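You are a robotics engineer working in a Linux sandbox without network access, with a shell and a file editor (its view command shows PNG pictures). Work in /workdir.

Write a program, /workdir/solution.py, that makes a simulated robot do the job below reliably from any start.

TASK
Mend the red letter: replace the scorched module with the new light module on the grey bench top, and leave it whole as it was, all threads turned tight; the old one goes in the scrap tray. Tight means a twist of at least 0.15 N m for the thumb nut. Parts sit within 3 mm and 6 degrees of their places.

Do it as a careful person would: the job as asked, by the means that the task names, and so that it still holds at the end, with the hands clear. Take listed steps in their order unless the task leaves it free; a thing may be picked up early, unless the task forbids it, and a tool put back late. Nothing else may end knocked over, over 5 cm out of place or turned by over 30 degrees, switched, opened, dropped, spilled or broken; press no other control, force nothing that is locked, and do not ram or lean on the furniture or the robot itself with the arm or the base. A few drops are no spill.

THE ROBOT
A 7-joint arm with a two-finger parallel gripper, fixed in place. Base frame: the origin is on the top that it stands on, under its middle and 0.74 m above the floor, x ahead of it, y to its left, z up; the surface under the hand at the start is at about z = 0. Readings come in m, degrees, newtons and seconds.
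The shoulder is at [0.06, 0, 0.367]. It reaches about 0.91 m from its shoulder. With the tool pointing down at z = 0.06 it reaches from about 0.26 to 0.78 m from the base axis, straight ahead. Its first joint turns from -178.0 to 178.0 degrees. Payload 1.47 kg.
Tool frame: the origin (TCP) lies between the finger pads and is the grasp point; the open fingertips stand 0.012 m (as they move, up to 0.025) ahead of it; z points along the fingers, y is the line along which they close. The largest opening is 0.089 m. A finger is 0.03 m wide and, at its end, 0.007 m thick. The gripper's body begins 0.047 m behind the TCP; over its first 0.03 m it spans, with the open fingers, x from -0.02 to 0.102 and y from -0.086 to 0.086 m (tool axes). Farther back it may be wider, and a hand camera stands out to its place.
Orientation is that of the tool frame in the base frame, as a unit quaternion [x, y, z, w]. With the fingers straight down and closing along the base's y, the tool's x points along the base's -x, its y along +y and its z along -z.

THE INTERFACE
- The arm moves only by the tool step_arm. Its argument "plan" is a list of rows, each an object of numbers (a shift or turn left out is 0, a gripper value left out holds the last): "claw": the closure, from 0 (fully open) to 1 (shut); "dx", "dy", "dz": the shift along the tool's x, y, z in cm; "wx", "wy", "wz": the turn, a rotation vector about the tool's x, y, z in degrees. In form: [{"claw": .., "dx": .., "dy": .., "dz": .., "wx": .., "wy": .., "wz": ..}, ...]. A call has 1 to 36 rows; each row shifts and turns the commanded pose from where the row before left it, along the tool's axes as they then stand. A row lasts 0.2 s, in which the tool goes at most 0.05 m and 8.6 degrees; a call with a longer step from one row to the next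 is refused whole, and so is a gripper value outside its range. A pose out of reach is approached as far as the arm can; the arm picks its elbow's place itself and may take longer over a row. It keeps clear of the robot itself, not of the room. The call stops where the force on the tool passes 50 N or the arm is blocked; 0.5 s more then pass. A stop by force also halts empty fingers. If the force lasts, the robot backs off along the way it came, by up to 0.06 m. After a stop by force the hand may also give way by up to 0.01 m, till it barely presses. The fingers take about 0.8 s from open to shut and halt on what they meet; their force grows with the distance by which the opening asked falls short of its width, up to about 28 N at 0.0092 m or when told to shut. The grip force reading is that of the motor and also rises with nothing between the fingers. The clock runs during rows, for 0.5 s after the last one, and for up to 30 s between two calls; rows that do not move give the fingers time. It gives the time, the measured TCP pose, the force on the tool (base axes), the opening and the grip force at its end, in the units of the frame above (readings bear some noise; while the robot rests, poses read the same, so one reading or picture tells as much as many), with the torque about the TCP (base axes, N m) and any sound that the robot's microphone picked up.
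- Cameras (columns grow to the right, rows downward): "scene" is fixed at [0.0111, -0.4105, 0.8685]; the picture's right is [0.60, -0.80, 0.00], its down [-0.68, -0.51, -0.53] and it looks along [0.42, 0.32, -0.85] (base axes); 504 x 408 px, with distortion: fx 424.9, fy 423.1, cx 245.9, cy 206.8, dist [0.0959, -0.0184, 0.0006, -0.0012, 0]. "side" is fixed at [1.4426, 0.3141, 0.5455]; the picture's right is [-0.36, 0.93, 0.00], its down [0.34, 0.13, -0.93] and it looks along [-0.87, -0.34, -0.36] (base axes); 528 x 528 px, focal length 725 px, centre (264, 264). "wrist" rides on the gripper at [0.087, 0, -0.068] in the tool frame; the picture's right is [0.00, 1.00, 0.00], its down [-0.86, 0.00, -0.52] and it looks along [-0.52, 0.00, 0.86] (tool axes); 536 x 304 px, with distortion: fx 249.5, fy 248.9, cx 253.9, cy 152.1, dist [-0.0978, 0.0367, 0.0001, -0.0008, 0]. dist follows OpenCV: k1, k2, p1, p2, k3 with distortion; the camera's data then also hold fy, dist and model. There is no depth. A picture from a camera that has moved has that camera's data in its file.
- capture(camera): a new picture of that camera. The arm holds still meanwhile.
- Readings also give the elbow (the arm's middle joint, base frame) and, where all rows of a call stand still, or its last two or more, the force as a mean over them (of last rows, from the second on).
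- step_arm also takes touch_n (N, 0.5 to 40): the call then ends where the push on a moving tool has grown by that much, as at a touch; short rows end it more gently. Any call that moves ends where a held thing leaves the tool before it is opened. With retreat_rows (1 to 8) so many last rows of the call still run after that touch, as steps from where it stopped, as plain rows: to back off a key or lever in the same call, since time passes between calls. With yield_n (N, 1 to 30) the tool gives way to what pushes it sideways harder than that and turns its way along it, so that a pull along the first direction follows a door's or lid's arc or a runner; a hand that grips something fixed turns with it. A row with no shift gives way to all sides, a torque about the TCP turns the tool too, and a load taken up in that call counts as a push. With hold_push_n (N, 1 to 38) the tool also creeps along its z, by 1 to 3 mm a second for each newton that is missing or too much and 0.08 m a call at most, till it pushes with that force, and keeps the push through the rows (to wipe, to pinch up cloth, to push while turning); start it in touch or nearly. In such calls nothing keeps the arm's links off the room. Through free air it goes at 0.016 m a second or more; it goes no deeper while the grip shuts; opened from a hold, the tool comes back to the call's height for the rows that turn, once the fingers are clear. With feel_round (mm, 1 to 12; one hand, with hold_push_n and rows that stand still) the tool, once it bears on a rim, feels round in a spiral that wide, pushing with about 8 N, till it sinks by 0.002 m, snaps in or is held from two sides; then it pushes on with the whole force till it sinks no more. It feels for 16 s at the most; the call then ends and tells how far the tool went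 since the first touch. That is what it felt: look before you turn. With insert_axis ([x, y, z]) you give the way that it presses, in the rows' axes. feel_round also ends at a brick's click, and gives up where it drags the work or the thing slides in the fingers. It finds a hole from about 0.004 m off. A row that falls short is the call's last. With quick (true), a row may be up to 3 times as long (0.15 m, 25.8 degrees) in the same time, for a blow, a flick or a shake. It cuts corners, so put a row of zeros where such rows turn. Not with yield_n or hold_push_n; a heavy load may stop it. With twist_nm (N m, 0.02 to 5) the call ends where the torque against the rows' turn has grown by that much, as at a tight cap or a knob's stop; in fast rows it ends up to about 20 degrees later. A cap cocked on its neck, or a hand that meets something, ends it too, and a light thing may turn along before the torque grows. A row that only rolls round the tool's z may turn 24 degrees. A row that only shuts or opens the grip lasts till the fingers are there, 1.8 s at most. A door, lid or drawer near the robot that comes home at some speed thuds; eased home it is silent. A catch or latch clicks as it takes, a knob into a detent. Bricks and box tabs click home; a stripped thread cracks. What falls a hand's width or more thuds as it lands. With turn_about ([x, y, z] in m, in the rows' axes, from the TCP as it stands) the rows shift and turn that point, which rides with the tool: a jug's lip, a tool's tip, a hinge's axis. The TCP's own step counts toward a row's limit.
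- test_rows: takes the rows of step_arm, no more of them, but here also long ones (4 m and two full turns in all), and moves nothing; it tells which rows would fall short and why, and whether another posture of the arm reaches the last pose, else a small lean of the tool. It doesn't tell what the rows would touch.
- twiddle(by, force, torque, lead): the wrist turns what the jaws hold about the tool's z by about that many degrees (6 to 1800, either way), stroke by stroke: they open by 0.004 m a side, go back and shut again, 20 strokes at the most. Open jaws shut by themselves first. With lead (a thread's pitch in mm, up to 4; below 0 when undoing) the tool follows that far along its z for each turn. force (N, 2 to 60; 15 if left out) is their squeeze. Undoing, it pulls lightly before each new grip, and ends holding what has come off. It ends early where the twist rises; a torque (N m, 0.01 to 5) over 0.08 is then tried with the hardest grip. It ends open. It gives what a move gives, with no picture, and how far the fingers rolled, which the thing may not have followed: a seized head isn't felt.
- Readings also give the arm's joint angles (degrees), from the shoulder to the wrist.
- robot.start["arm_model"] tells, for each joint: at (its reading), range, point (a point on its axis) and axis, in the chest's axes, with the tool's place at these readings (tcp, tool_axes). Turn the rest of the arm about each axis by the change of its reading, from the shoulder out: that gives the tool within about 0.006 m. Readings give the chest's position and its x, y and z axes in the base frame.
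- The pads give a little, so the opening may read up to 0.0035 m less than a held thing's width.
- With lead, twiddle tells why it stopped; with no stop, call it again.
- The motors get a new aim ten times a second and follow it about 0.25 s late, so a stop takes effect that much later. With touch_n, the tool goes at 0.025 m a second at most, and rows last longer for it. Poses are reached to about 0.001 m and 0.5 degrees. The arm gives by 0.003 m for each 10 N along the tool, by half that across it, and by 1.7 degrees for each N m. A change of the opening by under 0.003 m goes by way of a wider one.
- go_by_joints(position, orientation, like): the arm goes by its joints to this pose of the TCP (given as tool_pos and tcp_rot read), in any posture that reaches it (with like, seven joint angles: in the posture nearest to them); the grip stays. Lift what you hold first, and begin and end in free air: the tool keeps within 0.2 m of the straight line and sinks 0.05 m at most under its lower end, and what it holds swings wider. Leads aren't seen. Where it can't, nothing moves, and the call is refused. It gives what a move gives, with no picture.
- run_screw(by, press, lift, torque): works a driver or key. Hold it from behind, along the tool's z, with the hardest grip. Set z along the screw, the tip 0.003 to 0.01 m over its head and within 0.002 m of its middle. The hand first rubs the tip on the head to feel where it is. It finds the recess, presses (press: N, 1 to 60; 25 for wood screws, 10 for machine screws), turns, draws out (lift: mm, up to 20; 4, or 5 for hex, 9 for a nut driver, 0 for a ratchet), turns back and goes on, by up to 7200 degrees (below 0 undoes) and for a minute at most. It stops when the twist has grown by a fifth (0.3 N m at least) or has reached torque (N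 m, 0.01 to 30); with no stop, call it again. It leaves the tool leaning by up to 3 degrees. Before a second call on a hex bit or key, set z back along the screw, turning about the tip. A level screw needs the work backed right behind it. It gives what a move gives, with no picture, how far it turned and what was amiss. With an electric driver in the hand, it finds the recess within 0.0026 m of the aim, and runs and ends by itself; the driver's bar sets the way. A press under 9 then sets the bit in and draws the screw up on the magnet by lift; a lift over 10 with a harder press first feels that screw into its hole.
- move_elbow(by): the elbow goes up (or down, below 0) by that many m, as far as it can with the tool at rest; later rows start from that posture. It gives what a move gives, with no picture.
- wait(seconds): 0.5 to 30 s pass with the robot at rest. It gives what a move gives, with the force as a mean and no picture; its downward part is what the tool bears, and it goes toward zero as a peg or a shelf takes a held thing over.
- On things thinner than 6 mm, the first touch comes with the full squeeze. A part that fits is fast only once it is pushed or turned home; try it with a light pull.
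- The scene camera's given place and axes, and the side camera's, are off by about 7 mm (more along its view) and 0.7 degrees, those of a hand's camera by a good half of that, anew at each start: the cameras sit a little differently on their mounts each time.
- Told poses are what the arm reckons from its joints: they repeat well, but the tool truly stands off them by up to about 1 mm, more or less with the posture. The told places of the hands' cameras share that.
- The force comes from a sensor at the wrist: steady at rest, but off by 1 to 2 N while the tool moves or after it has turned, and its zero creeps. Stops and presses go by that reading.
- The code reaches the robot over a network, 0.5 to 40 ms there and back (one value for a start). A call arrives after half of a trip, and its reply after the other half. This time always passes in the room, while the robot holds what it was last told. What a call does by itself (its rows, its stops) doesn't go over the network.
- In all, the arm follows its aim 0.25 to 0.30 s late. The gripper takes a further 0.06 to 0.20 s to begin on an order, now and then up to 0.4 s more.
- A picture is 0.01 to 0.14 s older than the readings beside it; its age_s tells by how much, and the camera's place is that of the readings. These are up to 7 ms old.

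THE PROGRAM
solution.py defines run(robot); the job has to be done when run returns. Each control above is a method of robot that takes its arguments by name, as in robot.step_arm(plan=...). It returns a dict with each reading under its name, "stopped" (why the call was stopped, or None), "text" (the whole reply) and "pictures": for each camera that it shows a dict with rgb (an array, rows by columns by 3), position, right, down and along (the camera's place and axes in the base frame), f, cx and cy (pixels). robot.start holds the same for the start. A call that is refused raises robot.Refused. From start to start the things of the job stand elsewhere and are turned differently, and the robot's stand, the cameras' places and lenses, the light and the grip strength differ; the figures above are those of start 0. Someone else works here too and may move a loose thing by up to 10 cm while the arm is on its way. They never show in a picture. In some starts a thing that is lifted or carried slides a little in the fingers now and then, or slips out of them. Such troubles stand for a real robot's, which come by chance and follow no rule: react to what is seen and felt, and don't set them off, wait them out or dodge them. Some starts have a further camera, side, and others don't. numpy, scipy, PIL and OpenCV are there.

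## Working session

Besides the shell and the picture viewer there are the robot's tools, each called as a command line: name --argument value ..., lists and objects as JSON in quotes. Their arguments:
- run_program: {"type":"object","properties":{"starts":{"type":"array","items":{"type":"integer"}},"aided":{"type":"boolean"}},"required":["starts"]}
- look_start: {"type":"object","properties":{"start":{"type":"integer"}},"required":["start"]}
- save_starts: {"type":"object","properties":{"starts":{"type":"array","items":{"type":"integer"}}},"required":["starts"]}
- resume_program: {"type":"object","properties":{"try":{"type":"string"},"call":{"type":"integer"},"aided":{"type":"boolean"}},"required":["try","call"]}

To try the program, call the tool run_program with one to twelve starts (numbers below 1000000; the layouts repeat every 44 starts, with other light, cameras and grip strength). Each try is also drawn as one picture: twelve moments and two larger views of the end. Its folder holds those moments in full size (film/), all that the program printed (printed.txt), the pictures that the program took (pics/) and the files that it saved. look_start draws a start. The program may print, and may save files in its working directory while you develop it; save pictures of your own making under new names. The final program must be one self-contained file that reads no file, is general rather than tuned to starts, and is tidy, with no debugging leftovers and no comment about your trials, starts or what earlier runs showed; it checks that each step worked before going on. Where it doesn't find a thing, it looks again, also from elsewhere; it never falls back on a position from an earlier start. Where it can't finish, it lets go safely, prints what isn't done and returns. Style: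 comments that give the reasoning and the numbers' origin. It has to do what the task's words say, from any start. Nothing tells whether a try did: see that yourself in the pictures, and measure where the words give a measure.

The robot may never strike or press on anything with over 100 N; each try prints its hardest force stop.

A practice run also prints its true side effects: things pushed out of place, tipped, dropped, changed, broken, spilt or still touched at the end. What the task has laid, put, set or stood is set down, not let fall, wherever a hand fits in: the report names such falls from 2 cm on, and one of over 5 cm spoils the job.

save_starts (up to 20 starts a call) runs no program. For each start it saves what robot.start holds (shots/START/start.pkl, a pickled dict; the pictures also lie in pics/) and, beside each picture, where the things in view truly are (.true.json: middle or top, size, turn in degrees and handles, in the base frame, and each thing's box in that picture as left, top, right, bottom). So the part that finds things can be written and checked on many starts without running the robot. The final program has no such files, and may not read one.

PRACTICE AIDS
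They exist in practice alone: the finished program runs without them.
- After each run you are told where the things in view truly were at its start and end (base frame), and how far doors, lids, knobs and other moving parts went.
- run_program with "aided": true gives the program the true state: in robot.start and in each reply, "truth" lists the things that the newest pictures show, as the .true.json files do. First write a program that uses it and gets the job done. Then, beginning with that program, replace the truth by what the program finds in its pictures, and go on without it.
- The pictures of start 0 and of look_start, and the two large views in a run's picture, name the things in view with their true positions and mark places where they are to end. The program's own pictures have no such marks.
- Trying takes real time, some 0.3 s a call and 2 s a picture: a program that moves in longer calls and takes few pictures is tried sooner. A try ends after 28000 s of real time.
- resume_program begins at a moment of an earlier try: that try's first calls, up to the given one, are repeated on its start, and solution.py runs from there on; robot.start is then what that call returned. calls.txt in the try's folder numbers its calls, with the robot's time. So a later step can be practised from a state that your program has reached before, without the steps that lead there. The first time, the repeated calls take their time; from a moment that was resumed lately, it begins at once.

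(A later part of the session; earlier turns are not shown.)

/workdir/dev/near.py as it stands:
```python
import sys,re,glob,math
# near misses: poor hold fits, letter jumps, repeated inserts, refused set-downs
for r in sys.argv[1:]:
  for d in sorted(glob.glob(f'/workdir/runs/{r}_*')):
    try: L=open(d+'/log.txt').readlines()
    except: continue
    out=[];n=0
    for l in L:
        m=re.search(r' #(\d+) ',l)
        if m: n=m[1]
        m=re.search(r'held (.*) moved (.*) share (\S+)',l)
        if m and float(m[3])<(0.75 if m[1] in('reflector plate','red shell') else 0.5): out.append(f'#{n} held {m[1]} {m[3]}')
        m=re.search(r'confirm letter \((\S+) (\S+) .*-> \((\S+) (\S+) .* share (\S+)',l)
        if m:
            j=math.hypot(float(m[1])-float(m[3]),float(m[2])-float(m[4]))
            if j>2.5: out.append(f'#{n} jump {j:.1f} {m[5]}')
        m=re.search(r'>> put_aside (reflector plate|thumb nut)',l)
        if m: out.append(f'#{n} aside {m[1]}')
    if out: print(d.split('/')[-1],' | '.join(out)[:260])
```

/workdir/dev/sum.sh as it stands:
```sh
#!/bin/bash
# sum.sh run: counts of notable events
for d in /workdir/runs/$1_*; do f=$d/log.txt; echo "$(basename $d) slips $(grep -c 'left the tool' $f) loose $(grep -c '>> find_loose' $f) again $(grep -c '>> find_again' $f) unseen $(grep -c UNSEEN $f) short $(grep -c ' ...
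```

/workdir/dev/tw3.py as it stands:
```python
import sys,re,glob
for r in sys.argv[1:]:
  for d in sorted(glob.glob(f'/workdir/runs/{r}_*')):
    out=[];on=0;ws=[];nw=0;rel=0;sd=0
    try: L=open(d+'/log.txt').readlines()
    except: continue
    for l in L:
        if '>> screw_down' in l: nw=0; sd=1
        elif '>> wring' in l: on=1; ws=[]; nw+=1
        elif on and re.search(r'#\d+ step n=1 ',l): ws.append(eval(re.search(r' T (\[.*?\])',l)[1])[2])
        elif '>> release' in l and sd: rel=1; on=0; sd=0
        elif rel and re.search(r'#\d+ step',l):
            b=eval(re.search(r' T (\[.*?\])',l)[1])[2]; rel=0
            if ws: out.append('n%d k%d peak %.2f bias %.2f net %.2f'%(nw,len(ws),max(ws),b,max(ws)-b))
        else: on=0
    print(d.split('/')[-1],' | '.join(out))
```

run_program --starts '[25004,26011,27019,28023,29031,30037,31042,32013,33031,34040,35026,36033]'

```text
start 25004: the program ran to its end; ended at 898 s after 591 calls; force stops 0; side effects: none; picture: runs/042_start25004/film.png
truly, at the start (base frame, m): light module middle [-0.006, -0.225, 0.008], turned 122.0 degrees; letter shell middle [0.256, -0.265, 0.03], turned -180.0 degrees; thumb nut middle [0.304, -0.347, 0.057], turned 180.0 degrees; thumb nut middle [0.202, -0.191, 0.057], turned 180.0 degrees; scrap tray top [0.631, -0.263, 0.004], turned -169.0 degrees; leaflet middle [0.279, -0.516, 0.133], turned -176.0 degrees; letter plaque middle [0.258, -0.265, 0.03], turned -180.0 degrees
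truly, at the end (base frame, m): light module middle [0.303, -0.246, 0.021], turned 89.0 degrees; letter shell middle [0.255, -0.263, 0.03], turned 179.0 degrees; thumb nut middle [0.302, -0.345, 0.057], turned 72.0 degrees; thumb nut middle [0.202, -0.188, 0.057], turned 44.0 degrees; scorched module middle [0.631, -0.264, 0.012], turned -168.0 degrees; scrap tray top [0.631, -0.263, 0.004], turned -169.0 degrees; letter plaque middle [0.256, -0.263, 0.03], turned 179.0 degrees; leaflet middle [0.279, -0.516, 0.133], turned -176.0 degrees; scrap tray middle [0.631, -0.263, 0.013], turned -169.0 degrees
The letter is mended.

start 26011: the program ran to its end; ended at 767 s after 423 calls; force stops 0; side effects: none; picture: runs/042_start26011/film.png
truly, at the start (base frame, m): light module middle [0.21, 0.091, 0.008], turned -32.0 degrees; letter shell middle [0.315, 0.356, 0.03], turned -90.0 degrees; thumb nut middle [0.397, 0.404, 0.057], turned -90.0 degrees; thumb nut middle [0.241, 0.302, 0.057], turned -90.0 degrees; scrap tray top [0.137, 0.648, 0.004], turned -60.0 degrees; scrap tray middle [0.137, 0.648, 0.013], turned -60.0 degrees; letter plaque middle [0.315, 0.358, 0.03], turned -90.0 degrees
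truly, at the end (base frame, m): light module middle [0.298, 0.402, 0.021], turned 0.0 degrees; letter shell middle [0.317, 0.355, 0.03], turned -90.0 degrees; thumb nut middle [0.397, 0.402, 0.057], turned 166.0 degrees; thumb nut middle [0.241, 0.3, 0.057], turned 176.0 degrees; scorched module middle [0.138, 0.647, 0.012], turned -61.0 degrees; scrap tray top [0.137, 0.648, 0.004], turned -60.0 degrees; letter plaque middle [0.315, 0.356, 0.03], turned -90.0 degrees; leaflet middle [0.585, 0.283, 0.133], turned -92.0 degrees; scrap tray middle [0.137, 0.648, 0.013], turned -60.0 degrees
The letter is mended.

start 27019: the program ran to its end; ended at 754 s after 423 calls; force stops 0; side effects: none; picture: runs/042_start27019/film.png
truly, at the start (base frame, m): light module middle [0.011, -0.341, 0.008], turned -80.0 degrees; letter shell middle [0.256, -0.265, 0.03], turned 180.0 degrees; thumb nut middle [0.304, -0.347, 0.057], turned 180.0 degrees; thumb nut middle [0.202, -0.191, 0.057], turned 180.0 degrees; scrap tray top [0.548, -0.281, 0.004], turned 145.0 degrees; leaflet middle [0.369, -0.523, 0.133], turned 177.0 degrees; letter plaque middle [0.257, -0.265, 0.03], turned 180.0 degrees
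truly, at the end (base frame, m): light module middle [0.304, -0.249, 0.021], turned -90.0 degrees; letter shell middle [0.255, -0.266, 0.03], turned 180.0 degrees; thumb nut middle [0.303, -0.349, 0.057], turned 81.0 degrees; thumb nut middle [0.202, -0.192, 0.057], turned 110.0 degrees; scorched module middle [0.546, -0.279, 0.012], turned -125.0 degrees; scrap tray top [0.548, -0.281, 0.004], turned 145.0 degrees; letter plaque middle [0.257, -0.267, 0.03], turned 180.0 degrees; leaflet middle [0.369, -0.523, 0.133], turned 177.0 degrees; scrap tray middle [0.548, -0.281, 0.013], turned 145.0 degrees
The letter is mended.

start 28023: the program ran to its end; ended at 812 s after 448 calls; force stops 0; side effects: none; picture: runs/042_start28023/film.png
truly, at the start (base frame, m): light module middle [0.164, -0.259, 0.008], turned 95.0 degrees; letter shell middle [0.306, -0.165, 0.03], turned 180.0 degrees; thumb nut middle [0.354, -0.247, 0.057], turned 180.0 degrees; thumb nut middle [0.252, -0.091, 0.057], turned 180.0 degrees; scrap tray top [0.627, -0.198, 0.004], turned -157.0 degrees; letter plaque middle [0.307, -0.165, 0.03], turned 180.0 degrees
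truly, at the end (base frame, m): light module middle [0.353, -0.146, 0.021], turned 91.0 degrees; letter shell middle [0.306, -0.164, 0.03], turned -179.0 degrees; thumb nut middle [0.355, -0.246, 0.057], turned 77.0 degrees; thumb nut middle [0.25, -0.092, 0.057], turned 61.0 degrees; scorched module middle [0.627, -0.198, 0.012], turned -37.0 degrees; scrap tray top [0.627, -0.198, 0.004], turned -157.0 degrees; letter plaque middle [0.307, -0.165, 0.03], turned -179.0 degrees; leaflet middle [0.39, -0.429, 0.133], turned 178.0 degrees; scrap tray middle [0.627, -0.198, 0.013], turned -157.0 degrees
The letter is mended.

start 29031: the program ran to its end; ended at 941 s after 513 calls; force stops 0; side effects: none; picture: runs/042_start29031/film.png
truly, at the start (base frame, m): light module middle [0.062, -0.256, 0.008], turned 143.0 degrees; letter shell middle [0.206, -0.265, 0.03], turned 180.0 degrees; thumb nut middle [0.254, -0.347, 0.057], turned 180.0 degrees; thumb nut middle [0.152, -0.191, 0.057], turned 180.0 degrees; scrap tray top [0.575, -0.214, 0.004], turned 145.0 degrees; scrap tray middle [0.575, -0.214, 0.013], turned 145.0 degrees; letter plaque middle [0.207, -0.265, 0.03], turned 180.0 degrees
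truly, at the end (base frame, m): light module middle [0.253, -0.248, 0.021], turned -90.0 degrees; letter shell middle [0.205, -0.266, 0.03], turned -179.0 degrees; thumb nut middle [0.253, -0.348, 0.057], turned -154.0 degrees; thumb nut middle [0.151, -0.192, 0.057], turned 179.0 degrees; scorched module middle [0.576, -0.214, 0.012], turned -155.0 degrees; scrap tray top [0.575, -0.214, 0.004], turned 145.0 degrees; letter plaque middle [0.206, -0.266, 0.03], turned -180.0 degrees; leaflet middle [0.204, -0.523, 0.133], turned -177.0 degrees; scrap tray middle [0.575, -0.214, 0.013], turned 145.0 degrees
The letter is mended.

start 30037: the program ran to its end; ended at 908 s after 609 calls; force stops 0; side effects: none; picture: runs/042_start30037/film.png
truly, at the start (base frame, m): light module middle [0.152, -0.242, 0.008], turned -46.0 degrees; letter shell middle [0.306, -0.215, 0.03], turned 180.0 degrees; thumb nut middle [0.354, -0.297, 0.057], turned 180.0 degrees; thumb nut middle [0.252, -0.141, 0.057], turned 180.0 degrees; scrap tray top [0.678, -0.143, 0.004], turned 167.0 degrees; letter plaque middle [0.307, -0.215, 0.03], turned 180.0 degrees; leaflet middle [0.291, -0.498, 0.133], turned 179.0 degrees; scrap tray middle [0.678, -0.143, 0.013], turned 167.0 degrees
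truly, at the end (base frame, m): light module middle [0.354, -0.195, 0.021], turned 89.0 degrees; letter shell middle [0.307, -0.213, 0.03], turned 179.0 degrees; thumb nut middle [0.353, -0.295, 0.057], turned 78.0 degrees; thumb nut middle [0.253, -0.138, 0.057], turned -131.0 degrees; scorched module middle [0.678, -0.146, 0.012], turned -14.0 degrees; scrap tray top [0.678, -0.143, 0.004], turned 167.0 degrees; letter plaque middle [0.307, -0.212, 0.03], turned 179.0 degrees; leaflet middle [0.291, -0.498, 0.133], turned 179.0 degrees; scrap tray middle [0.678, -0.143, 0.013], turned 167.0 degrees
The letter is mended.

start 31042: the program ran to its end; ended at 1144 s after 624 calls; force stops 0; side effects: none; picture: runs/042_start31042/film.png
truly, at the start (base frame, m): light module middle [0.089, -0.243, 0.008], turned -25.0 degrees; letter shell middle [0.256, -0.165, 0.03], turned 180.0 degrees; thumb nut middle [0.304, -0.247, 0.057], turned 180.0 degrees; thumb nut middle [0.202, -0.091, 0.057], turned 180.0 degrees; scrap tray top [0.508, -0.138, 0.004], turned -173.0 degrees; scrap tray middle [0.508, -0.138, 0.013], turned -173.0 degrees; letter plaque middle [0.257, -0.165, 0.03], turned 180.0 degrees
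truly, at the end (base frame, m): light module middle [0.298, -0.202, 0.021], turned -91.0 degrees; light module middle [0.299, -0.147, 0.021], turned -90.0 degrees; light module middle [0.295, -0.09, 0.021], turned 180.0 degrees; reflector plate middle [0.25, -0.165, 0.026], turned 180.0 degrees; letter shell middle [0.251, -0.166, 0.03], turned 180.0 degrees; thumb nut middle [0.298, -0.247, 0.057], turned 174.0 degrees; thumb nut middle [0.197, -0.09, 0.057], turned -111.0 degrees; scorched module middle [0.505, -0.142, 0.012], turned -86.0 degrees; scrap tray top [0.508, -0.138, 0.004], turned -173.0 degrees; letter plaque middle [0.252, -0.164, 0.03], turned 180.0 degrees; leaflet middle [0.235, -0.425, 0.133], turned -179.0 degrees; scrap tray middle [0.508, -0.138, 0.013], turned -173.0 degrees
The letter is mended.

start 32013: the program ran to its end; ended at 956 s after 556 calls; force stops 0; side effects: none; picture: runs/042_start32013/film.png
truly, at the start (base frame, m): light module middle [0.045, -0.212, 0.008], turned -71.0 degrees; letter shell middle [0.206, -0.265, 0.03], turned 180.0 degrees; thumb nut middle [0.254, -0.347, 0.057], turned 180.0 degrees; thumb nut middle [0.152, -0.191, 0.057], turned 180.0 degrees; scrap tray top [0.43, -0.32, 0.004], turned 163.0 degrees; leaflet middle [0.19, -0.527, 0.133], turned -177.0 degrees; letter plaque middle [0.207, -0.265, 0.03], turned 180.0 degrees; scrap tray middle [0.43, -0.32, 0.013], turned 163.0 degrees
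truly, at the end (base frame, m): light module middle [0.252, -0.246, 0.021], turned -90.0 degrees; letter shell middle [0.204, -0.265, 0.03], turned 180.0 degrees; thumb nut middle [0.252, -0.346, 0.057], turned 37.0 degrees; thumb nut middle [0.151, -0.19, 0.057], turned -34.0 degrees; scorched module middle [0.43, -0.32, 0.012], turned -107.0 degrees; scrap tray top [0.43, -0.32, 0.004], turned 163.0 degrees; letter plaque middle [0.206, -0.264, 0.03], turned 180.0 degrees; leaflet middle [0.19, -0.527, 0.133], turned -177.0 degrees; scrap tray middle [0.43, -0.32, 0.013], turned 163.0 degrees
The letter is mended.

start 33031: the program ran to its end; ended at 959 s after 546 calls; force stops 0; side effects: none; picture: runs/042_start33031/film.png
truly, at the start (base frame, m): light module middle [0.002, -0.204, 0.008], turned -10.0 degrees; letter shell middle [0.256, -0.165, 0.03], turned 180.0 degrees; thumb nut middle [0.304, -0.247, 0.057], turned 180.0 degrees; thumb nut middle [0.202, -0.091, 0.057], turned 180.0 degrees; scrap tray top [0.547, 0.006, 0.004], turned -151.0 degrees; leaflet middle [0.256, -0.412, 0.133], turned 178.0 degrees; letter plaque middle [0.257, -0.165, 0.03], turned 180.0 degrees; scrap tray middle [0.547, 0.006, 0.013], turned -151.0 degrees
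truly, at the end (base frame, m): light module middle [0.303, -0.146, 0.021], turned 90.0 degrees; letter shell middle [0.255, -0.165, 0.03], turned -180.0 degrees; thumb nut middle [0.303, -0.246, 0.057], turned 22.0 degrees; thumb nut middle [0.201, -0.09, 0.057], turned -109.0 degrees; scorched module middle [0.547, 0.007, 0.012], turned 149.0 degrees; scrap tray top [0.547, 0.006, 0.004], turned -151.0 degrees; letter plaque middle [0.257, -0.164, 0.03], turned -180.0 degrees; leaflet middle [0.256, -0.412, 0.133], turned 178.0 degrees; scrap tray middle [0.547, 0.006, 0.013], turned -151.0 degrees
The letter is mended.

start 34040: the program ran to its end; ended at 1108 s after 619 calls; force stops 0; side effects: none; picture: runs/042_start34040/film.png
truly, at the start (base frame, m): light module middle [0.014, -0.212, 0.008], turned -85.0 degrees; letter shell middle [0.256, -0.115, 0.03], turned 180.0 degrees; thumb nut middle [0.304, -0.197, 0.057], turned 180.0 degrees; thumb nut middle [0.202, -0.041, 0.057], turned 180.0 degrees; scrap tray top [0.629, -0.023, 0.004], turned 171.0 degrees; scrap tray middle [0.629, -0.023, 0.013], turned 171.0 degrees; letter plaque middle [0.257, -0.115, 0.03], turned 180.0 degrees
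truly, at the end (base frame, m): light module middle [0.301, -0.091, 0.021], turned 90.0 degrees; letter shell middle [0.255, -0.109, 0.03], turned -180.0 degrees; thumb nut middle [0.302, -0.19, 0.057], turned 72.0 degrees; thumb nut middle [0.2, -0.035, 0.057], turned -22.0 degrees; scorched module middle [0.629, -0.023, 0.012], turned -98.0 degrees; scrap tray top [0.629, -0.023, 0.004], turned 171.0 degrees; letter plaque middle [0.255, -0.108, 0.03], turned -180.0 degrees; leaflet middle [0.226, -0.361, 0.133], turned 178.0 degrees; scrap tray middle [0.629, -0.023, 0.013], turned 171.0 degrees
The letter is mended.

start 35026: the program ran to its end; ended at 920 s after 526 calls; force stops 0; side effects: none; picture: runs/042_start35026/film.png
truly, at the start (base frame, m): light module middle [0.302, 0.087, 0.008], turned -16.0 degrees; letter shell middle [0.256, -0.165, 0.03], turned -180.0 degrees; thumb nut middle [0.304, -0.247, 0.057], turned 180.0 degrees; thumb nut middle [0.202, -0.091, 0.057], turned 180.0 degrees; scrap tray top [0.475, -0.17, 0.004], turned 162.0 degrees; leaflet middle [0.231, -0.423, 0.133], turned -180.0 degrees; letter plaque middle [0.258, -0.165, 0.03], turned -180.0 degrees
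truly, at the end (base frame, m): light module middle [0.302, -0.145, 0.021], turned -90.0 degrees; letter shell middle [0.255, -0.163, 0.03], turned -180.0 degrees; thumb nut middle [0.302, -0.245, 0.057], turned -16.0 degrees; thumb nut middle [0.2, -0.089, 0.057], turned -98.0 degrees; scorched module middle [0.473, -0.169, 0.012], turned -168.0 degrees; scrap tray top [0.475, -0.17, 0.004], turned 162.0 degrees; letter plaque middle [0.256, -0.163, 0.03], turned -180.0 degrees; leaflet middle [0.231, -0.423, 0.133], turned -180.0 degrees; scrap tray middle [0.475, -0.17, 0.013], turned 162.0 degrees
The letter is mended.

start 36033: the program ran to its end; ended at 787 s after 440 calls; force stops 0; side effects: none; picture: runs/042_start36033/film.png
truly, at the start (base frame, m): light module middle [0.091, -0.326, 0.008], turned 86.0 degrees; letter shell middle [0.256, -0.315, 0.03], turned -180.0 degrees; thumb nut middle [0.304, -0.397, 0.057], turned 180.0 degrees; thumb nut middle [0.202, -0.241, 0.057], turned 180.0 degrees; scrap tray top [0.482, -0.367, 0.004], turned 167.0 degrees; letter plaque middle [0.258, -0.315, 0.03], turned -180.0 degrees; scrap tray middle [0.482, -0.367, 0.013], turned 167.0 degrees; leaflet middle [0.291, -0.576, 0.133], turned 179.0 degrees
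truly, at the end (base frame, m): light module middle [0.303, -0.297, 0.021], turned -91.0 degrees; letter shell middle [0.255, -0.314, 0.03], turned 180.0 degrees; thumb nut middle [0.302, -0.397, 0.057], turned -134.0 degrees; thumb nut middle [0.201, -0.241, 0.057], turned 47.0 degrees; scorched module middle [0.482, -0.367, 0.012], turned -44.0 degrees; scrap tray top [0.482, -0.367, 0.004], turned 167.0 degrees; letter plaque middle [0.256, -0.315, 0.03], turned 180.0 degrees; leaflet middle [0.291, -0.576, 0.133], turned 179.0 degrees; scrap tray middle [0.482, -0.367, 0.013], turned 167.0 degrees
The letter is mended.
```

```bash
cd /workdir && dev/sum.sh 042; python dev/tw3.py 042; python dev/near.py 042
```

```text
042_start25004 slips 0 loose 0 again 0 unseen 0 short 0 refused 0 fetch 10 insert 5 rub 1 heard  maxF 4
042_start26011 slips 0 loose 0 again 0 unseen 0 short 0 refused 0 fetch 10 insert 5 rub 0 heard  maxF 6
042_start27019 slips 0 loose 0 again 0 unseen 0 short 0 refused 0 fetch 10 insert 5 rub 2 heard  maxF 5
042_start28023 slips 1 loose 1 again 0 unseen 0 short 0 refused 0 fetch 11 insert 5 rub 1 heard  maxF 5
042_start29031 slips 0 loose 0 again 0 unseen 0 short 0 refused 0 fetch 10 insert 5 rub 0 heard  maxF 7
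042_start30037 slips 0 loose 0 again 0 unseen 0 short 0 refused 1 fetch 10 insert 5 rub 2 heard  maxF 5
042_start31042 slips 2 loose 3 again 0 unseen 0 short 0 refused 0 fetch 12 insert 5 rub 1 heard  maxF 6
042_start32013 slips 1 loose 1 again 0 unseen 0 short 0 refused 0 fetch 11 insert 5 rub 0 heard  maxF 7
042_start33031 slips 0 loose 0 again 0 unseen 0 short 0 refused 0 fetch 10 insert 5 rub 1 heard  maxF 9
042_start34040 slips 1 loose 1 again 1 unseen 1 short 0 refused 0 fetch 12 insert 5 rub 4 heard  maxF 9
042_start35026 slips 0 loose 0 again 0 unseen 0 short 0 refused 0 fetch 10 insert 5 rub 0 heard  maxF 6
042_start36033 slips 0 loose 0 again 1 unseen 2 short 0 refused 0 fetch 11 insert 5 rub 2 heard  maxF 6
042_start25004 n1 k13 peak 0.31 bias -0.01 net 0.32 | n11 k12 peak 0.27 bias 0.01 net 0.26
042_start26011 n1 k12 peak 0.25 bias 0.00 net 0.25 | n1 k8 peak 0.25 bias 0.00 net 0.25
042_start27019 n1 k10 peak 0.26 bias 0.00 net 0.26 | n1 k10 peak 0.26 bias 0.00 net 0.26
042_start28023 n1 k12 peak 0.28 bias -0.02 net 0.30 | n1 k7 peak 0.26 bias 0.01 net 0.25
042_start29031 n1 k8 peak 0.26 bias 0.01 net 0.25 | n1 k2 peak 0.25 bias 0.00 net 0.25
042_start30037 n1 k10 peak 0.25 bias 0.02 net 0.23 | n12 k11 peak 0.25 bias 0.03 net 0.22
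042_start31042 n1 k9 peak 0.27 bias -0.01 net 0.28 | n1 k13 peak 0.26 bias 0.01 net 0.25
042_start32013 n1 k5 peak 0.27 bias 0.00 net 0.27 | n1 k13 peak 0.25 bias 0.01 net 0.24
042_start33031 n1 k10 peak 0.29 bias 0.00 net 0.29 | n1 k13 peak 0.28 bias 0.00 net 0.28
042_start34040 n1 k13 peak 0.27 bias 0.00 net 0.27 | n1 k5 peak 0.26 bias 0.00 net 0.26
042_start35026 n1 k13 peak 0.36 bias 0.00 net 0.36 | n1 k10 peak 0.33 bias 0.00 net 0.33
042_start36033 n1 k11 peak 0.26 bias 0.01 net 0.25 | n1 k11 peak 0.26 bias 0.01 net 0.25
042_start28023 #404 jump 2.7 0.77
042_start30037 #229 held light module 0.27
042_start31042 #335 held scorched module 0.46
042_start34040 #181 jump 2.6 0.97 | #276 held scorched module 0.22 | #497 aside thumb nut
042_start35026 #177 held thumb nut 0.44
```

View /workdir/runs/042_start31042/film.png

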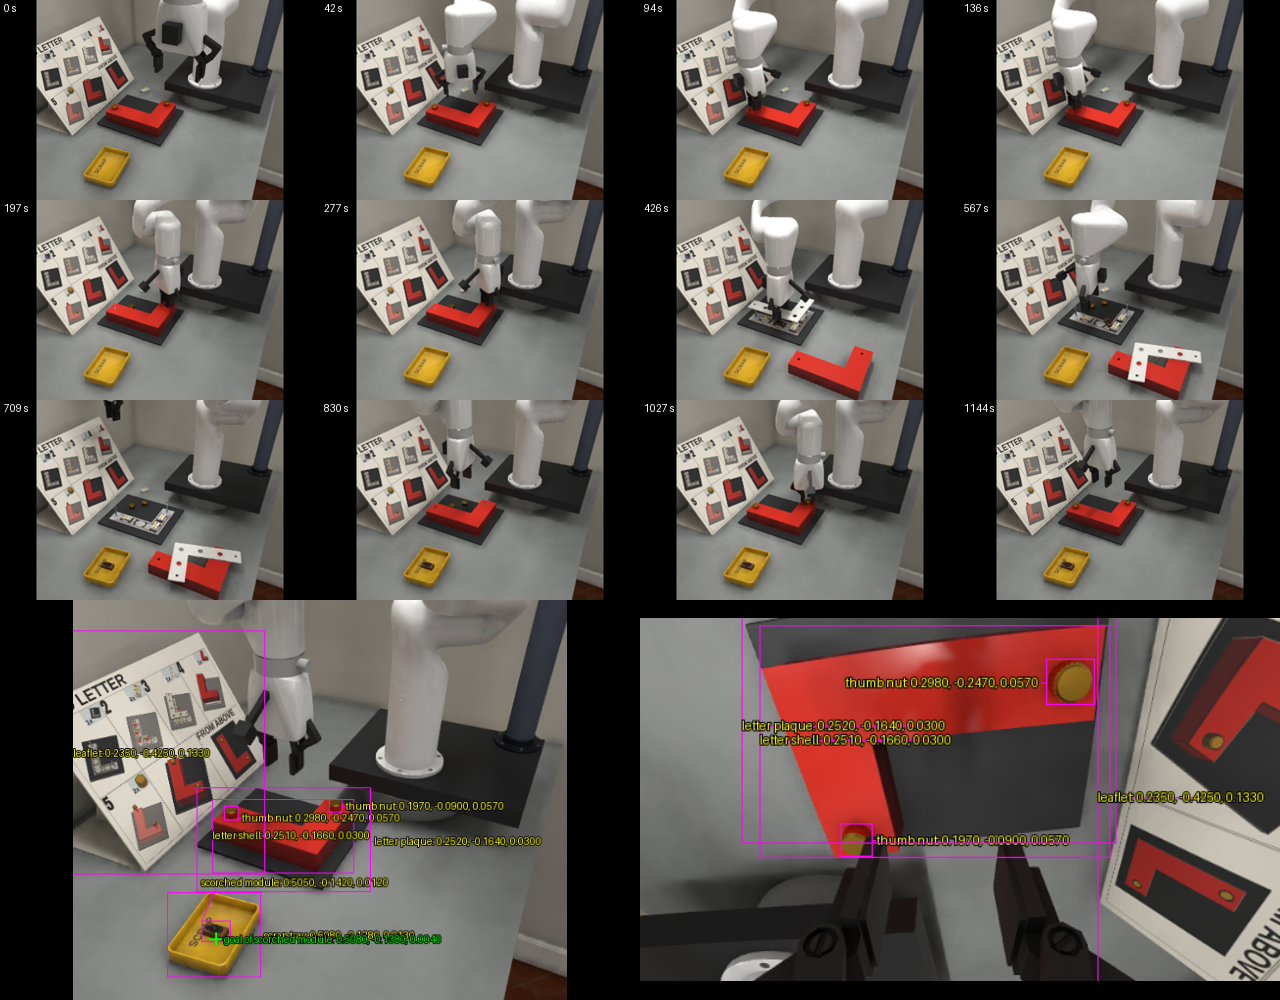

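```bash
cd /workdir && cat dev/lg.sh; grep -n "wring" runs/042_start25004/log.txt | head -40; tail -60 runs/042_start25004/log.txt | cut -c1-220
```

```text
#!/bin/bash
# lg.sh run from to : compact log
sed -e "s/{'stopped': .stopped in row \([0-9]*\): the force on the tool changed.*/STOP\1/" -e "s/{'stopped': .stopped in row \([0-9]*\): the \(torque\|twist\).*/TWIST\1/" -e 's/ q \[[^]]*\]//' -e 's/, /,/g' -e 's/^[0-9]* //' runs/$1/log.txt | grep -v "cap wrist\|^  File\|^      *[~^]" | awk -v a="$2" -v b="$3" '/^#[0-9]+/{n=substr($1,2)+0} n>=a && n<=b' | cut -c1-${4:-170}
631:764 >> wring
705:842 >> wring
725:880 >> wring
745:914 >> wring
765:948 >> wring
785:981 >> wring
805:1015 >> wring
825:1060 >> wring
845:1104 >> wring
865:1150 >> wring
885:1196 >> wring
905:1231 >> wring
1175 #548 step n=1 t852 (201.0 -188.6 79.7 y-65.3 t0.0) F [0.3, 0.0, -0.1] T [0.01, 0.02, 0.03] g22.8/28 q [54, 49, -81, 167, 88, 48, -44] 
1176 #549 step n=1 t853 (201.0 -188.6 79.7 y-68.4 t0.0) F [-0.1, -0.2, 0.3] T [0.05, -0.01, 0.01] g22.8/28 q [54, 49, -81, 167, 88, 48, -41] 
1178 #550 step n=1 t853 (201.0 -188.6 79.7 y-71.3 t0.0) F [0.3, -0.4, -0.2] T [0.02, 0.03, 0.02] g22.8/28 q [54, 49, -80, 167, 88, 48, -38] 
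1179 #551 step n=1 t854 (201.0 -188.6 79.7 y-74.3 t0.0) F [0.0, -0.2, -0.5] T [-0.02, -0.02, 0.05] g22.8/28 q [54, 49, -80, 167, 88, 48, -35] 
1181 #552 step n=1 t855 (201.0 -188.6 79.6 y-74.3 t0.0) F [0.06, -0.2, -0.24] T [0.03, 0.03, 0.03] g30.9/0 q [54, 49, -80, 167, 88, 48, -35] 
1182 #553 step n=4 t857 (201.0 -188.5 79.6 y-29.5 t0.1) F [0.1, -0.5, -0.4] T [0.01, 0.02, 0.01] g22.8/28 q [53, 48, -80, 167, 88, 48, -80] 
1192 #554 step twist_nm=0.1 n=19 t862 (201.2 -188.4 79.3 y-128.7 t0.1) F [0.0, 0.0, 0.0] T [-0.06, -0.02, 0.07] g22.8/28 q [54, 49, -80, 167, 88, 48, 20] {'stopped': 'stopped in row 13: the torque grew by the amount aske
1196 #555 step n=7 t865 (201.2 -188.3 79.3 y-29.5 t0.1) F [-0.2, 0.2, 1.1] T [-0.04, -0.02, 0.0] g21.9/28 q [53, 48, -80, 167, 88, 47, -80] 
1196 >> wring
1197 #556 step n=1 t866 (201.2 -188.3 79.3 y-32.7 t0.1) F [-0.1, 0.0, 0.1] T [-0.03, -0.03, 0.01] g21.9/28 q [53, 48, -80, 167, 88, 47, -76] 
1199 #557 step n=1 t866 (201.2 -188.3 79.3 y-35.6 t0.1) F [-0.3, -0.1, 0.2] T [0.0, -0.03, 0.02] g21.9/28 q [53, 48, -80, 167, 88, 47, -73] 
1200 #558 step n=1 t867 (201.2 -188.2 79.3 y-38.6 t0.1) F [-0.7, 0.3, 0.5] T [-0.02, -0.11, 0.01] g21.9/28 q [53, 48, -80, 167, 88, 47, -70] 
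1202 #559 step n=1 t868 (201.2 -188.2 79.3 y-41.6 t0.1) F [-0.5, 0.5, 1.3] T [0.0, -0.07, 0.02] g21.9/28 q [53, 48, -80, 167, 88, 47, -67] 
1204 #560 step n=1 t868 (201.2 -188.2 79.3 y-44.8 t0.1) F [-0.4, 0.4, 0.8] T [-0.01, -0.05, -0.01] g21.9/28 q [53, 48, -80, 167, 88, 47, -64] 
1205 #561 step n=1 t869 (201.3 -188.2 79.3 y-47.6 t0.1) F [0.0, 0.4, 0.3] T [-0.09, -0.01, 0.02] g21.9/28 q [53, 48, -80, 167, 88, 47, -61] 
1207 #562 step n=1 t870 (201.3 -188.2 79.3 y-50.6 t0.1) F [-0.2, -0.2, 0.1] T [0.0, -0.06, 0.02] g21.9/28 q [53, 48, -80, 167, 88, 47, -59] 
1209 #563 step n=1 t871 (201.3 -188.2 79.3 y-53.6 t0.1) F [-0.4, 0.8, 0.6] T [-0.08, -0.03, 0.02] g21.9/28 q [53, 48, -80, 167, 88, 47, -55] 
1210 #564 step n=1 t871 (201.3 -188.2 79.2 y-56.8 t0.1) F [-0.3, -0.4, 0.2] T [0.02, -0.05, 0.02] g21.9/28 q [53, 48, -80, 167, 88, 47, -52] 
1212 #565 step n=1 t872 (201.3 -188.2 79.2 y-59.6 t0.1) F [-0.1, -0.1, -0.1] T [-0.01, -0.03, 0.02] g21.9/28 q [53, 48, -80, 167, 88, 47, -49] 
1214 #566 step n=1 t873 (201.3 -188.2 79.2 y-62.4 t0.1) F [-0.3, -0.2, 0.6] T [0.0, -0.09, 0.04] g21.9/28 q [53, 48, -80, 167, 88, 47, -47] 
1215 #567 step n=1 t874 (201.3 -188.2 79.2 y-65.5 t0.1) F [-0.4, -0.2, 0.4] T [0.01, -0.06, 0.03] g21.9/28 q [53, 48, -80, 167, 88, 47, -44] 
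1217 #568 step n=1 t874 (201.3 -188.2 79.2 y-68.7 t0.1) F [-0.2, -0.1, 0.1] T [-0.01, -0.03, 0.04] g21.9/28 q [53, 48, -80, 167, 88, 47, -40] 
1218 #569 step n=1 t875 (201.3 -188.2 79.2 y-71.6 t0.1) F [-0.8, -0.1, 0.1] T [0.0, -0.12, 0.03] g21.9/28 q [53, 48, -80, 167, 88, 47, -38] 
1220 #570 step n=1 t876 (201.3 -188.2 79.2 y-74.7 t0.2) F [-0.1, 0.0, 0.2] T [-0.04, -0.04, 0.04] g21.9/28 q [53, 48, -80, 167, 88, 47, -34] 
1221 #571 step n=1 t877 (201.2 -188.2 79.2 y-74.7 t0.2) F [-0.29, 0.02, 0.44] T [0.0, -0.04, 0.02] g30.3/0 q [53, 48, -80, 167, 88, 47, -34] 
1223 #572 step n=4 t879 (201.3 -188.3 79.2 y-29.4 t0.0) F [0.0, 0.3, 1.2] T [0.03, -0.01, 0.02] g22.8/28 q [53, 48, -80, 167, 88, 47, -80] 
1228 #573 step twist_nm=0.1 n=19 t881 (201.4 -188.3 78.9 y-92.3 t0.2) F [0.2, -0.1, 0.0] T [0.02, -0.02, -0.06] g22.8/28 q [53, 49, -80, 167, 88, 48, -17] {'stopped': 'stopped in row 9: the torque grew by the amount aske
1231 #574 step n=5 t884 (201.4 -188.3 78.9 y-29.1 t0.1) F [-0.6, 0.1, 0.3] T [0.03, -0.06, 0.07] g22.8/27 q [53, 47, -80, 167, 87, 46, -80] 
1231 >> wring
1232 #575 step n=1 t885 (201.4 -188.3 78.9 y-31.9 t0.0) F [-0.4, -0.1, 0.1] T [0.04, -0.03, 0.11] g22.8/28 q [53, 47, -80, 167, 87, 46, -77] 
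1234 #576 step n=1 t885 (201.4 -188.3 78.9 y-34.9 t0.0) F [-0.4, -0.5, -0.3] T [0.06, -0.06, 0.12] g22.8/28 q [53, 47, -80, 167, 87, 46, -74] 
1235 #577 step n=1 t886 (201.4 -188.3 78.9 y-37.8 t0.0) F [-0.5, -0.6, -0.3] T [0.07, -0.07, 0.21] g22.8/28 q [53, 47, -80, 167, 87, 46, -71] 
1236 #578 step n=1 t887 (201.4 -188.3 78.9 y-40.9 t0.1) F [-0.1, 0.3, 0.2] T [-0.11, 0.03, 0.2] g22.8/28 q [53, 47, -80, 167, 87, 46, -68] 
1238 #579 step n=1 t888 (201.5 -188.4 78.9 y-43.7 t0.1) F [-0.6, -0.6, -0.2] T [0.04, -0.06, 0.19] g22.8/28 q [53, 47, -80, 167, 87, 46, -65] 
1239 #580 step n=1 t888 (201.5 -188.4 78.9 y-47.0 t0.1) F [-0.5, -0.3, -0.3] T [0.02, -0.06, 0.16] g22.8/28 q [53, 47, -80, 167, 87, 46, -62] 
1240 #581 step n=1 t889 (201.4 -188.4 78.8 y-50.1 t0.1) F [-0.1, -0.4, 0.8] T [-0.02, 0.0, 0.13] g22.8/28 q [53, 47, -80, 167, 88, 47, -59] 
1242 #582 step n=1 t890 (201.4 -188.4 78.8 y-53.0 t0.1) F [-0.1, 0.4, 0.0] T [-0.08, 0.0, 0.11] g22.8/27 q [53, 47, -80, 167, 88, 47, -56] 
1243 #583 step n=1 t890 (201.5 -188.4 78.8 y-56.2 t0.1) F [-0.5, -0.5, -0.1] T [0.05, -0.1, 0.03] g22.5/28 q [53, 47, -80, 167, 88, 47, -53] 
1244 #584 step n=1 t891 (201.5 -188.4 78.8 y-58.8 t0.2) F [-0.6, -0.4, 0.3] T [0.01, -0.07, 0.19] g22.5/28 q [53, 47, -80, 167, 88, 46, -50] 
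1246 #585 step n=1 t892 (201.5 -188.4 78.8 y-61.8 t0.1) F [-0.5, -0.6, 0.1] T [0.03, -0.03, 0.27] g22.5/27 q [53, 47, -80, 167, 88, 46, -47] 
1247 #586 step n=1 t893 (201.5 -188.4 78.8 y-62.4 t0.1) F [-0.31, -0.32, -0.36] T [0.07, 0.02, 0.02] g30.3/0 q [53, 47, -80, 167, 88, 46, -47] 
1247 >> release letter(255.4 -263.9 -0.0 y179.6 t0.0)
1247 #587 step n=1 t894 (201.4 -188.4 78.7 y-62.4 t0.1) F [-0.26, -0.2, -0.32] T [0.01, -0.05, 0.01] g44.4/0 q [53, 47, -80, 167, 88, 46, -47] 
1248 #588 step n=5 t896 (201.5 -188.0 118.9 y-62.4 t0.1) F [-0.31, -0.3, -0.21] T [0.02, -0.08, 0.01] g44.4/0 q [66, 50, -97, 170, 75, 52, -39] 
1249 #589 cap wrist
1249    confirm letter (255.4 -263.9 -0.0 y179.6 t0.0) -> (255.1 -263.9 -0.0 y179.3 t0.0) share 1.00 
1249    confirm thumb nut (202.0 -189.3 50.0 y179.3 t0.0) -> (201.9 -188.1 50.0 y179.3 t0.0) share 0.69 
1249 >> sits thumb nut(201.9 -188.1 50.0 y179.3 t0.0)
1249 >> check_letter
1249 >> sight_letter
1249    plan_rows n24 cost 0.04 worst 0.00 opt 0 0.2s
1250 #590 step n=6 t898 (254.3 -263.8 170.0 y-62.4 t0.1) F [-0.1, -0.37, -0.13] T [0.01, -0.02, 0.01] g44.4/0 q [49, 49, -99, 152, 62, 58, -36] 
1251 #591 cap wrist
1251    search red shell 0.60(255.1 -263.9 10.0 y179.8 t0.0) 0.2s
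1251    fit ['SHELL'] (255.1 -263.9 10.0 y179.8 t0.0) -> (255.2 -262.9 10.0 y179.3 t0.0) 1.00
1251    fit ['PLAQUE'] (255.1 -263.9 0.0 y179.3 t0.0) -> (255.3 -262.8 -0.0 y179.3 t0.0) 1.00
1251    fit ['PLAQUE'] (255.2 -262.9 0.0 y179.3 t0.0) -> (255.3 -262.8 -0.0 y179.3 t0.0) 1.00
1251    confirm red shell (255.7 -262.2 10.0 y179.4 t0.0) -> (255.2 -263.1 10.0 y179.4 t0.0) share 1.00 
1251 PRINT The letter is mended.
1251 END
```

```bash
cd /workdir && cat src/a_head.py src/f_arm.py
```

```text
"""Mend the red letter.

The leaflet gives the stack, from the bottom: plaque with two studs, four light
modules in cradles, reflector plate, red shell, two thumb nuts. The program
takes it down to the modules, swaps the scorched one and builds it up again.

Lengths are in m, angles in degrees. A pose is a 4 x 4 matrix in the base frame.
"""
from collections import namedtuple
from contextlib import suppress
from functools import partial

import cv2
import numpy as np
from scipy import ndimage, optimize
from scipy.spatial.transform import Rotation


class Trouble(Exception):
    """A step that can't be finished."""


class Lost(Trouble):
    """The thing that was held has left the fingers."""


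class OutOfReach(Trouble):
    """The arm can't make the move that was asked."""


# ---------------------------------------------------------------- poses

def shift(x=0.0, y=0.0, z=0.0):
    pose = np.eye(4)
    pose[:3, 3] = x, y, z
    return pose


def turn(x=0.0, y=0.0, z=0.0):
    """The turn by a rotation vector."""
    pose = np.eye(4)
    pose[:3, :3] = cv2.Rodrigues(np.radians([x, y, z]))[0]
    return pose


def flat(x, y, z, yaw):
    """The pose of a thing that lies level."""
    return shift(x, y, z) @ turn(z=yaw)


def down(x, y, z, yaw):
    """The tool with its fingers down and its camera (tool x) towards yaw."""
    return flat(x, y, z, yaw) @ np.diag([1.0, -1.0, -1.0, 1.0])


def raised(pose, by):
    return shift(z=by) @ pose


def at_height(pose, z):
    return raised(pose, z - pose[2, 3])


def inv(pose):
    return np.linalg.inv(pose)


def apply(pose, points):
    return np.asarray(points, float) @ pose[:3, :3].T + pose[:3, 3]


def yaw_of(pose):
    return np.degrees(np.arctan2(pose[1, 0], pose[0, 0]))


def tilt_of(pose):
    return np.degrees(np.arccos(np.clip(pose[2, 2], -1, 1)))


def wrap(angle):
    return (angle + 180) % 360 - 180


def change(a, b):
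    """The shift and the rotation vector, in base axes, that lead from a to b."""
    return b[:3, 3] - a[:3, 3], Rotation.from_matrix(b[:3, :3] @ a[:3, :3].T).as_rotvec(degrees=True)


def changed(pose, step, rotation=(0, 0, 0)):
    """The pose shifted, and turned about its own origin, in base axes."""
    new = turn(*rotation) @ pose
    new[:3, 3] = pose[:3, 3] + step
    return new


def norm(vectors):
    return np.linalg.norm(vectors, axis=-1)


def apart(a, b):
    """The level distance between two poses."""
    return norm(a[:2, 3] - b[:2, 3])


# ---------------------------------------------------------------- moving

# Just under what a row may do, and what a call may hold.
ROW_STEP, ROW_TURN, ROW_ROLL, ROWS_PER_CALL = 0.04, 8.0, 23.0, 36
FULL_GAP = 0.0887
# The arm follows its aim late: after two more rows it stands within 0.1 mm of where it stays.
SETTLE = [{"dz": 0.0}] * 2
# With the TCP this high, the fingers and what they hold pass 0.01 above the letter.
# Shell and plate go higher, since they may slide or tip that far and still be held.
TRAVEL_HEIGHT, SAG = 0.105, 0.03
# In a move by the joints the tool must keep near a straight line, which it does over this many degrees.
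SWING_STAGE = 50
# Where the arm may change its posture: the TCP's height, and its least distance from the arm's axis.
STATIONS = np.array([(height, radius) for height in (0.17, 0.24, 0.32) for radius in (0.24, 0.36)])

# A way to an option: a path of rows, and then perhaps a change of posture and an onward path.
Plan = namedtuple("Plan", "cost strain option path posture onward", defaults=[None] * 4)


def line(a, b, step=ROW_STEP, angle=ROW_TURN):
    """Evenly spaced poses after a, up to b."""
    way, rotation = change(a, b)
    count = int(max(1, np.ceil(norm(way) / step), np.ceil(norm(rotation) / angle)))
    return [changed(a, way * k / count, rotation * k / count) for k in range(1, count + 1)]


def through(poses, step=ROW_STEP, angle=ROW_TURN):
    return [pose for a, b in zip(poses, poses[1:]) for pose in line(a, b, step, angle)]


def at_least(pose, z):
    return at_height(pose, max(z, pose[2, 3]))


def lean_of(tool):
    """The rotation vector by which a tool is off pointing straight down."""
    return change(down(0, 0, 0, yaw_of(tool)), tool)[1]


def drawn_back(pose, z):
    """The tool moved back along its fingers until it is that high.

    A leaning tool rights itself meanwhile, just so that the wrist goes straight up and needs no more room.
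    """
    back = max(0, z - pose[2, 3]) / -pose[2, 2]
    return changed(pose @ shift(z=-back), 0, -lean_of(pose) * back / WRIST)


def crossings(a, b, last_joint):
    """Ways from a to b: straight, round the arm's axis, or in a wider bow; rolling either way."""
    (near, first), (far, second) = bearing(a[:3, 3]), bearing(b[:3, 3])
    leans = lean_of(a), lean_of(b)
    short = wrap(yaw_of(b) - yaw_of(a))
    length = norm(b[:3, 3] - a[:3, 3])
    curves = ((0, 0), (0.5, 0), (1, 0), (1, 0.4 * min(length, 0.2)))
    for roll in (short, short - np.copysign(360, short)):
        # The last joint takes up nearly all of a roll, and ends at 175 degrees.
        if abs(last_joint + second - first - roll) > 230:
            continue
        for round_share, bow in curves if length > 0.05 else curves[:1]:
            count = int(max((1 + round_share) * length / ROW_STEP,
                            (abs(roll) + norm(leans[1] - leans[0])) / ROW_TURN)) + 1
            path = []
            for t in np.arange(1, count + 1) / count:
                radius = near + t * (far - near) + bow * np.sin(np.pi * t)
                point = a[:3, 3] + t * (b[:3, 3] - a[:3, 3])
                on_arc = apply(flat(*SHOULDER[:2], point[2], first + t * (second - first)), (radius, 0, 0))
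                point += round_share * (on_arc - point)
                path.append(changed(down(*point, yaw_of(a) + t * roll), 0, leans[0] + t * (leans[1] - leans[0])))
            yield path


def rows_along(path):
    rows = []
    for a, b in zip(path, path[1:]):
        step, rotation = change(np.eye(4), inv(a) @ b)
        rows.append(dict(zip(("dx", "dy", "dz", "wx", "wy", "wz"), map(float, (*step * 100, *rotation)))))
    return rows


def opening(gap):
    """The row that asks the fingers for this gap."""
    return {"claw": float(np.clip(1 - gap / FULL_GAP, 0, 1))}


def unhindered(stopped):
    if stopped:
        raise Trouble(f"the arm was stopped ({stopped})")


class Arm:
    """The robot's calls, with the readings that they leave."""

    def __init__(self, robot, room):
        self.robot, self.body, self.room = robot, Body(robot.start), room
        # Corrections for the wrist camera's told place, and for the tool's readings.
        self.mount, self.correction = np.eye(4), np.eye(4)
        # Balls in the tool's frame for what is held.
        self.load = np.zeros((0, 4))
        # The tool now, and before the last call.
        self.pose = self.before = None
        self.read(robot.start)
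        self.home = at_least(self.pose, STATIONS[:, 0].max())

    def read(self, reply):
        self.before, self.pose = self.pose, self.correction @ shift(*reply["tool_pos"])
        self.pose[:3, :3] = Rotation.from_quat(reply["tcp_rot"]).as_matrix()
        self.joints, self.gap = np.array(reply["joint angles"]), reply["finger_gap"]
        # The downward force on the tool, and the torque against a clockwise turn as seen from above.
        self.pull, self.twist = -reply["ft_force"][2], reply["wrist_torque"][2]
        stopped = reply["stopped"] or ""
        if "left the tool" in stopped:
            raise Lost("what was held slipped out of the fingers")
        if "out of reach" in reply["text"] or "robot's body" in stopped:
            raise OutOfReach("the arm fell short of a pose")
        return stopped

    def run_rows(self, rows, **limits):
        """Gives the reason if the rows were stopped, else None."""
        for first in range(0, len(rows), ROWS_PER_CALL):
            stopped = self.read(self.robot.step_arm(plan=rows[first:first + ROWS_PER_CALL], **limits))
            if stopped:
                return stopped
        return None

    def follow(self, path):
        unhindered(self.run_rows(rows_along([self.pose, *path]) + SETTLE))

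    def move(self, *goals, step=ROW_STEP):
        """Go in straight lines through free air."""
        self.follow(through([self.pose, *goals], step))

    def aloft(self, pose):
        """The pose drawn back to the travel height."""
        return drawn_back(pose, TRAVEL_HEIGHT + SAG * (len(self.load) > 0))

    def rise(self):
        if self.pose[2, 3] < self.aloft(self.pose)[2, 3] - 0.002:
            self.move(self.aloft(self.pose), step=0.02)

    def move_exactly(self, goal):
        """The arm goes in steps of 1 mm and 0.5 degrees: correct until the nearest step is reached."""
        for _ in range(4):
            self.move(goal)
            step, rotation = change(self.pose, goal)
            if np.abs(step[:2]).max() < 0.0005 and abs(rotation[2]) < 0.3:
                break

    def feel(self, goal, force, step=0.002):
        """Go slowly to the goal, or until the push has grown by that force; tells whether it did."""
        stopped = self.run_rows(rows_along([self.pose, *line(self.pose, goal, step)]), touch_n=force)
        if stopped and "blocked" in stopped:
            raise Trouble(f"the arm was stopped ({stopped})")
        return bool(stopped)

    def roll(self, rows, **limits):
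        """Run rows that roll the tool on the spot; where they run out of room, go back out of the corner."""
        first = self.pose
        try:
            return self.run_rows(rows, **limits)
        except OutOfReach:
            self.move(first)
            raise

    def rub(self):
        """Press lightly while spiralling out by 2 mm and in again, so that what stands on a rim finds its hole."""
        spiral = [self.pose @ shift(*apply(turn(z=1080 * t), (0.002 * np.sin(np.pi * t), 0, 0)))
                  for t in np.linspace(0, 1, 25)]
        self.run_rows(rows_along(spiral), hold_push_n=3)

    def open_to(self, gap):
        if abs(gap - self.gap) > 0.002:
            self.run_rows([opening(gap)])

    def look(self, camera="wrist"):
        picture = self.robot.capture(camera=camera)["pictures"][camera]
        return View(picture, self.mount, self.pose, self.gap) if camera == "wrist" else View(picture)

    def way_out(self, pose, height, least_radius):
        """The path into the open: up to that height, and that far or more from the arm's axis."""
        back = self.aloft(pose)
        radius, direction = bearing(back[:3, 3])
        outwards = apply(turn(z=direction), (max(0, least_radius - radius), 0, 0))
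        return through([pose, back, at_least(changed(back, outwards), height)], 0.02)

    def plan_rows(self, options, hand):
        """The best way by rows: across, and in from the travel height."""
        ways = []
        for index, (poses, _) in enumerate(options):
            end, work = self.aloft(poses[0]), through(poses, 0.02, 15)
            ways += [(index, across + line(end, poses[0], 0.02), work)
                     for across in crossings(self.pose, end, self.joints[6])]
        if not ways:
            return Plan(np.inf, np.inf)
        worst, mean, _ = self.body.trace(self.joints, [path + work for _, path, work in ways], hand, self.room)
        costs = worst + mean + [options[index][1] + 0.01 * len(path) for index, path, _ in ways]
        index, path, _ = ways[costs.argmin()]
        return Plan(costs.min(), worst[costs.argmin()], index, path)

    def arrivals(self, options, hand, stations):
        """Plans that begin in a posture at one of the stations, and lead to an option by rows."""
        works = [through([poses[0], *poses], 0.02, 15) for poses, _ in options]
        postures = self.body.postures([work[0] for work in works])
        indices, postures = np.repeat(np.arange(len(options)), postures.shape[1]), postures.reshape(-1, 7)
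        worst, mean, _ = self.body.trace(postures, [works[i] for i in indices], hand, self.room)
        # A short swing is preferred, and a forearm that isn't rolled, from which most places are reached.
        costs = (np.array([cost for _, cost in options])[indices] + EASY
                 + 0.002 * np.abs(postures - self.joints).max(1) + 0.004 * np.abs(postures[:, 4]))
        chosen = np.repeat(np.argsort(costs + worst + mean)[:50], len(stations))
        outs = [self.way_out(works[indices[k]][0], *stations[n % len(stations)]) for n, k in enumerate(chosen)]
        # Traced outwards, each posture gives the one from which rows should lead back to it.
        _, _, postures = self.body.trace(postures[chosen], outs, hand, self.room)
        worst, mean, _ = self.body.trace(postures, [out[::-1] + works[i] for out, i in zip(outs, indices[chosen])],
                                         hand, self.room)
        return [Plan(costs[k] + mean[n] + 0.01 * len(outs[n]), worst[n], indices[k], None, postures[n],
                     outs[n][::-1] + works[indices[k]][:1]) for n, k in enumerate(chosen)]

    def plan_joints(self, options, hand, stations=STATIONS):
        """The best way with a change of posture, which is made from one station to another."""
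        def room(points):
            return np.minimum(self.room(points), points[..., 2] - SHELL_TOP - NUT_HEIGHT) - 0.02

        arrivals, plans = self.arrivals(options, hand, stations), []
        postures = np.array([plan.posture for plan in arrivals])
        paths = [self.way_out(self.pose, *station) for station in stations]
        for path, leaving, _, left in zip(paths, *self.body.trace(self.joints, paths, hand, self.room)):
            swinging = np.max([self.body.strain(left + t * (postures - left), hand, room, by_rows=False)
                               for t in np.linspace(0, 1, 24)[1:]], 0)
            for plan, strain in zip(arrivals, swinging):
                strain = max(strain, leaving, plan.strain)
                plans.append(plan._replace(cost=plan.cost + strain + 0.01 * len(path), strain=strain, path=path))
        return min(plans, key=lambda plan: plan.cost)

    def go(self, options, limit=TOO_TIGHT):
        """Go to the first pose of the best option, in a posture fit for its further poses.

        An option is a list of poses and a cost for choosing it. Gives the index of the one chosen.
        """
        hand = np.vstack([hand_balls(self.gap), self.load])
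        try:
            return self.go_directly(list(options), hand, limit)
        except OutOfReach:
            if min(plan.strain for plan in self.arrivals(options, hand, STATIONS)) > limit:
                raise
        self.unwind(hand)
        return self.go_directly(list(options), hand, limit)

    def go_directly(self, options, hand, limit):
        """The arm may place its elbow otherwise than foreseen, or refuse: then plan anew from where it is."""
        for attempt in range(5):
            self.rise()
            plans = [] if attempt else [self.plan_rows(options, hand)]
            if attempt or plans[0].strain > EASY or plans[0].cost > min(cost for _, cost in options) + 2 * EASY:
                plans.append(self.plan_joints(options, hand, STATIONS + 0.025 * attempt))
            # A cramped posture has to be left, by a way that is no worse than it.
            bound = max(limit, self.body.strain(self.joints[None], hand, self.room)[0] + EASY)
            plans = [plan for plan in plans if plan.strain < bound]
            if plans:
                with suppress(OutOfReach, self.robot.Refused):
                    index = self.carry_out(min(plans, key=lambda plan: plan.cost))
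                    poses, cost = options[index]
                    if self.reaches(poses[1:]):
                        return index
                    options[index] = poses, cost + TOO_TIGHT
        raise OutOfReach("the arm has no room for the move")

    def unwind(self, hand):
        """In a corner the arm has no room to change its posture: go where it began, and take a plain one there."""
        options = [([self.home @ turn(z=roll)], 0) for roll in range(0, 360, 45)]
        for planner in (self.plan_rows, self.plan_joints):
            plan = planner(options, hand)
            if plan.strain < TOO_TIGHT:
                with suppress(OutOfReach, self.robot.Refused):
                    self.carry_out(plan)

    def reaches(self, poses):
        """Whether the arm itself finds that rows would take it through these poses."""
        return not poses or "fall short" not in self.robot.test_rows(plan=rows_along([self.pose, *poses]))["text"]

    def carry_out(self, plan):
        self.follow(plan.path)
        if plan.posture is not None:
            self.swing(self.joints, plan.posture)
            self.follow(line(self.pose, plan.onward[0]) + plan.onward[1:])
        return plan.option

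    def swing(self, first, last):
        """Go by the joints from one posture to another. With a load, only short stages may be accepted."""
        span, goal = np.abs(last - first)[:6].max(), self.body.tools(self.body.frames(last[None]))[0]
        if span < SWING_STAGE:
            orientation = Rotation.from_matrix(goal[:3, :3]).as_quat()
            try:
                return unhindered(self.read(self.robot.go_by_joints(
                    position=goal[:3, 3].tolist(), orientation=orientation.tolist(), like=last.tolist())))
            except self.robot.Refused:
                if span < SWING_STAGE / 4:
                    raise
        self.swing(first, (first + last) / 2)
        return self.swing((first + last) / 2, last)
```

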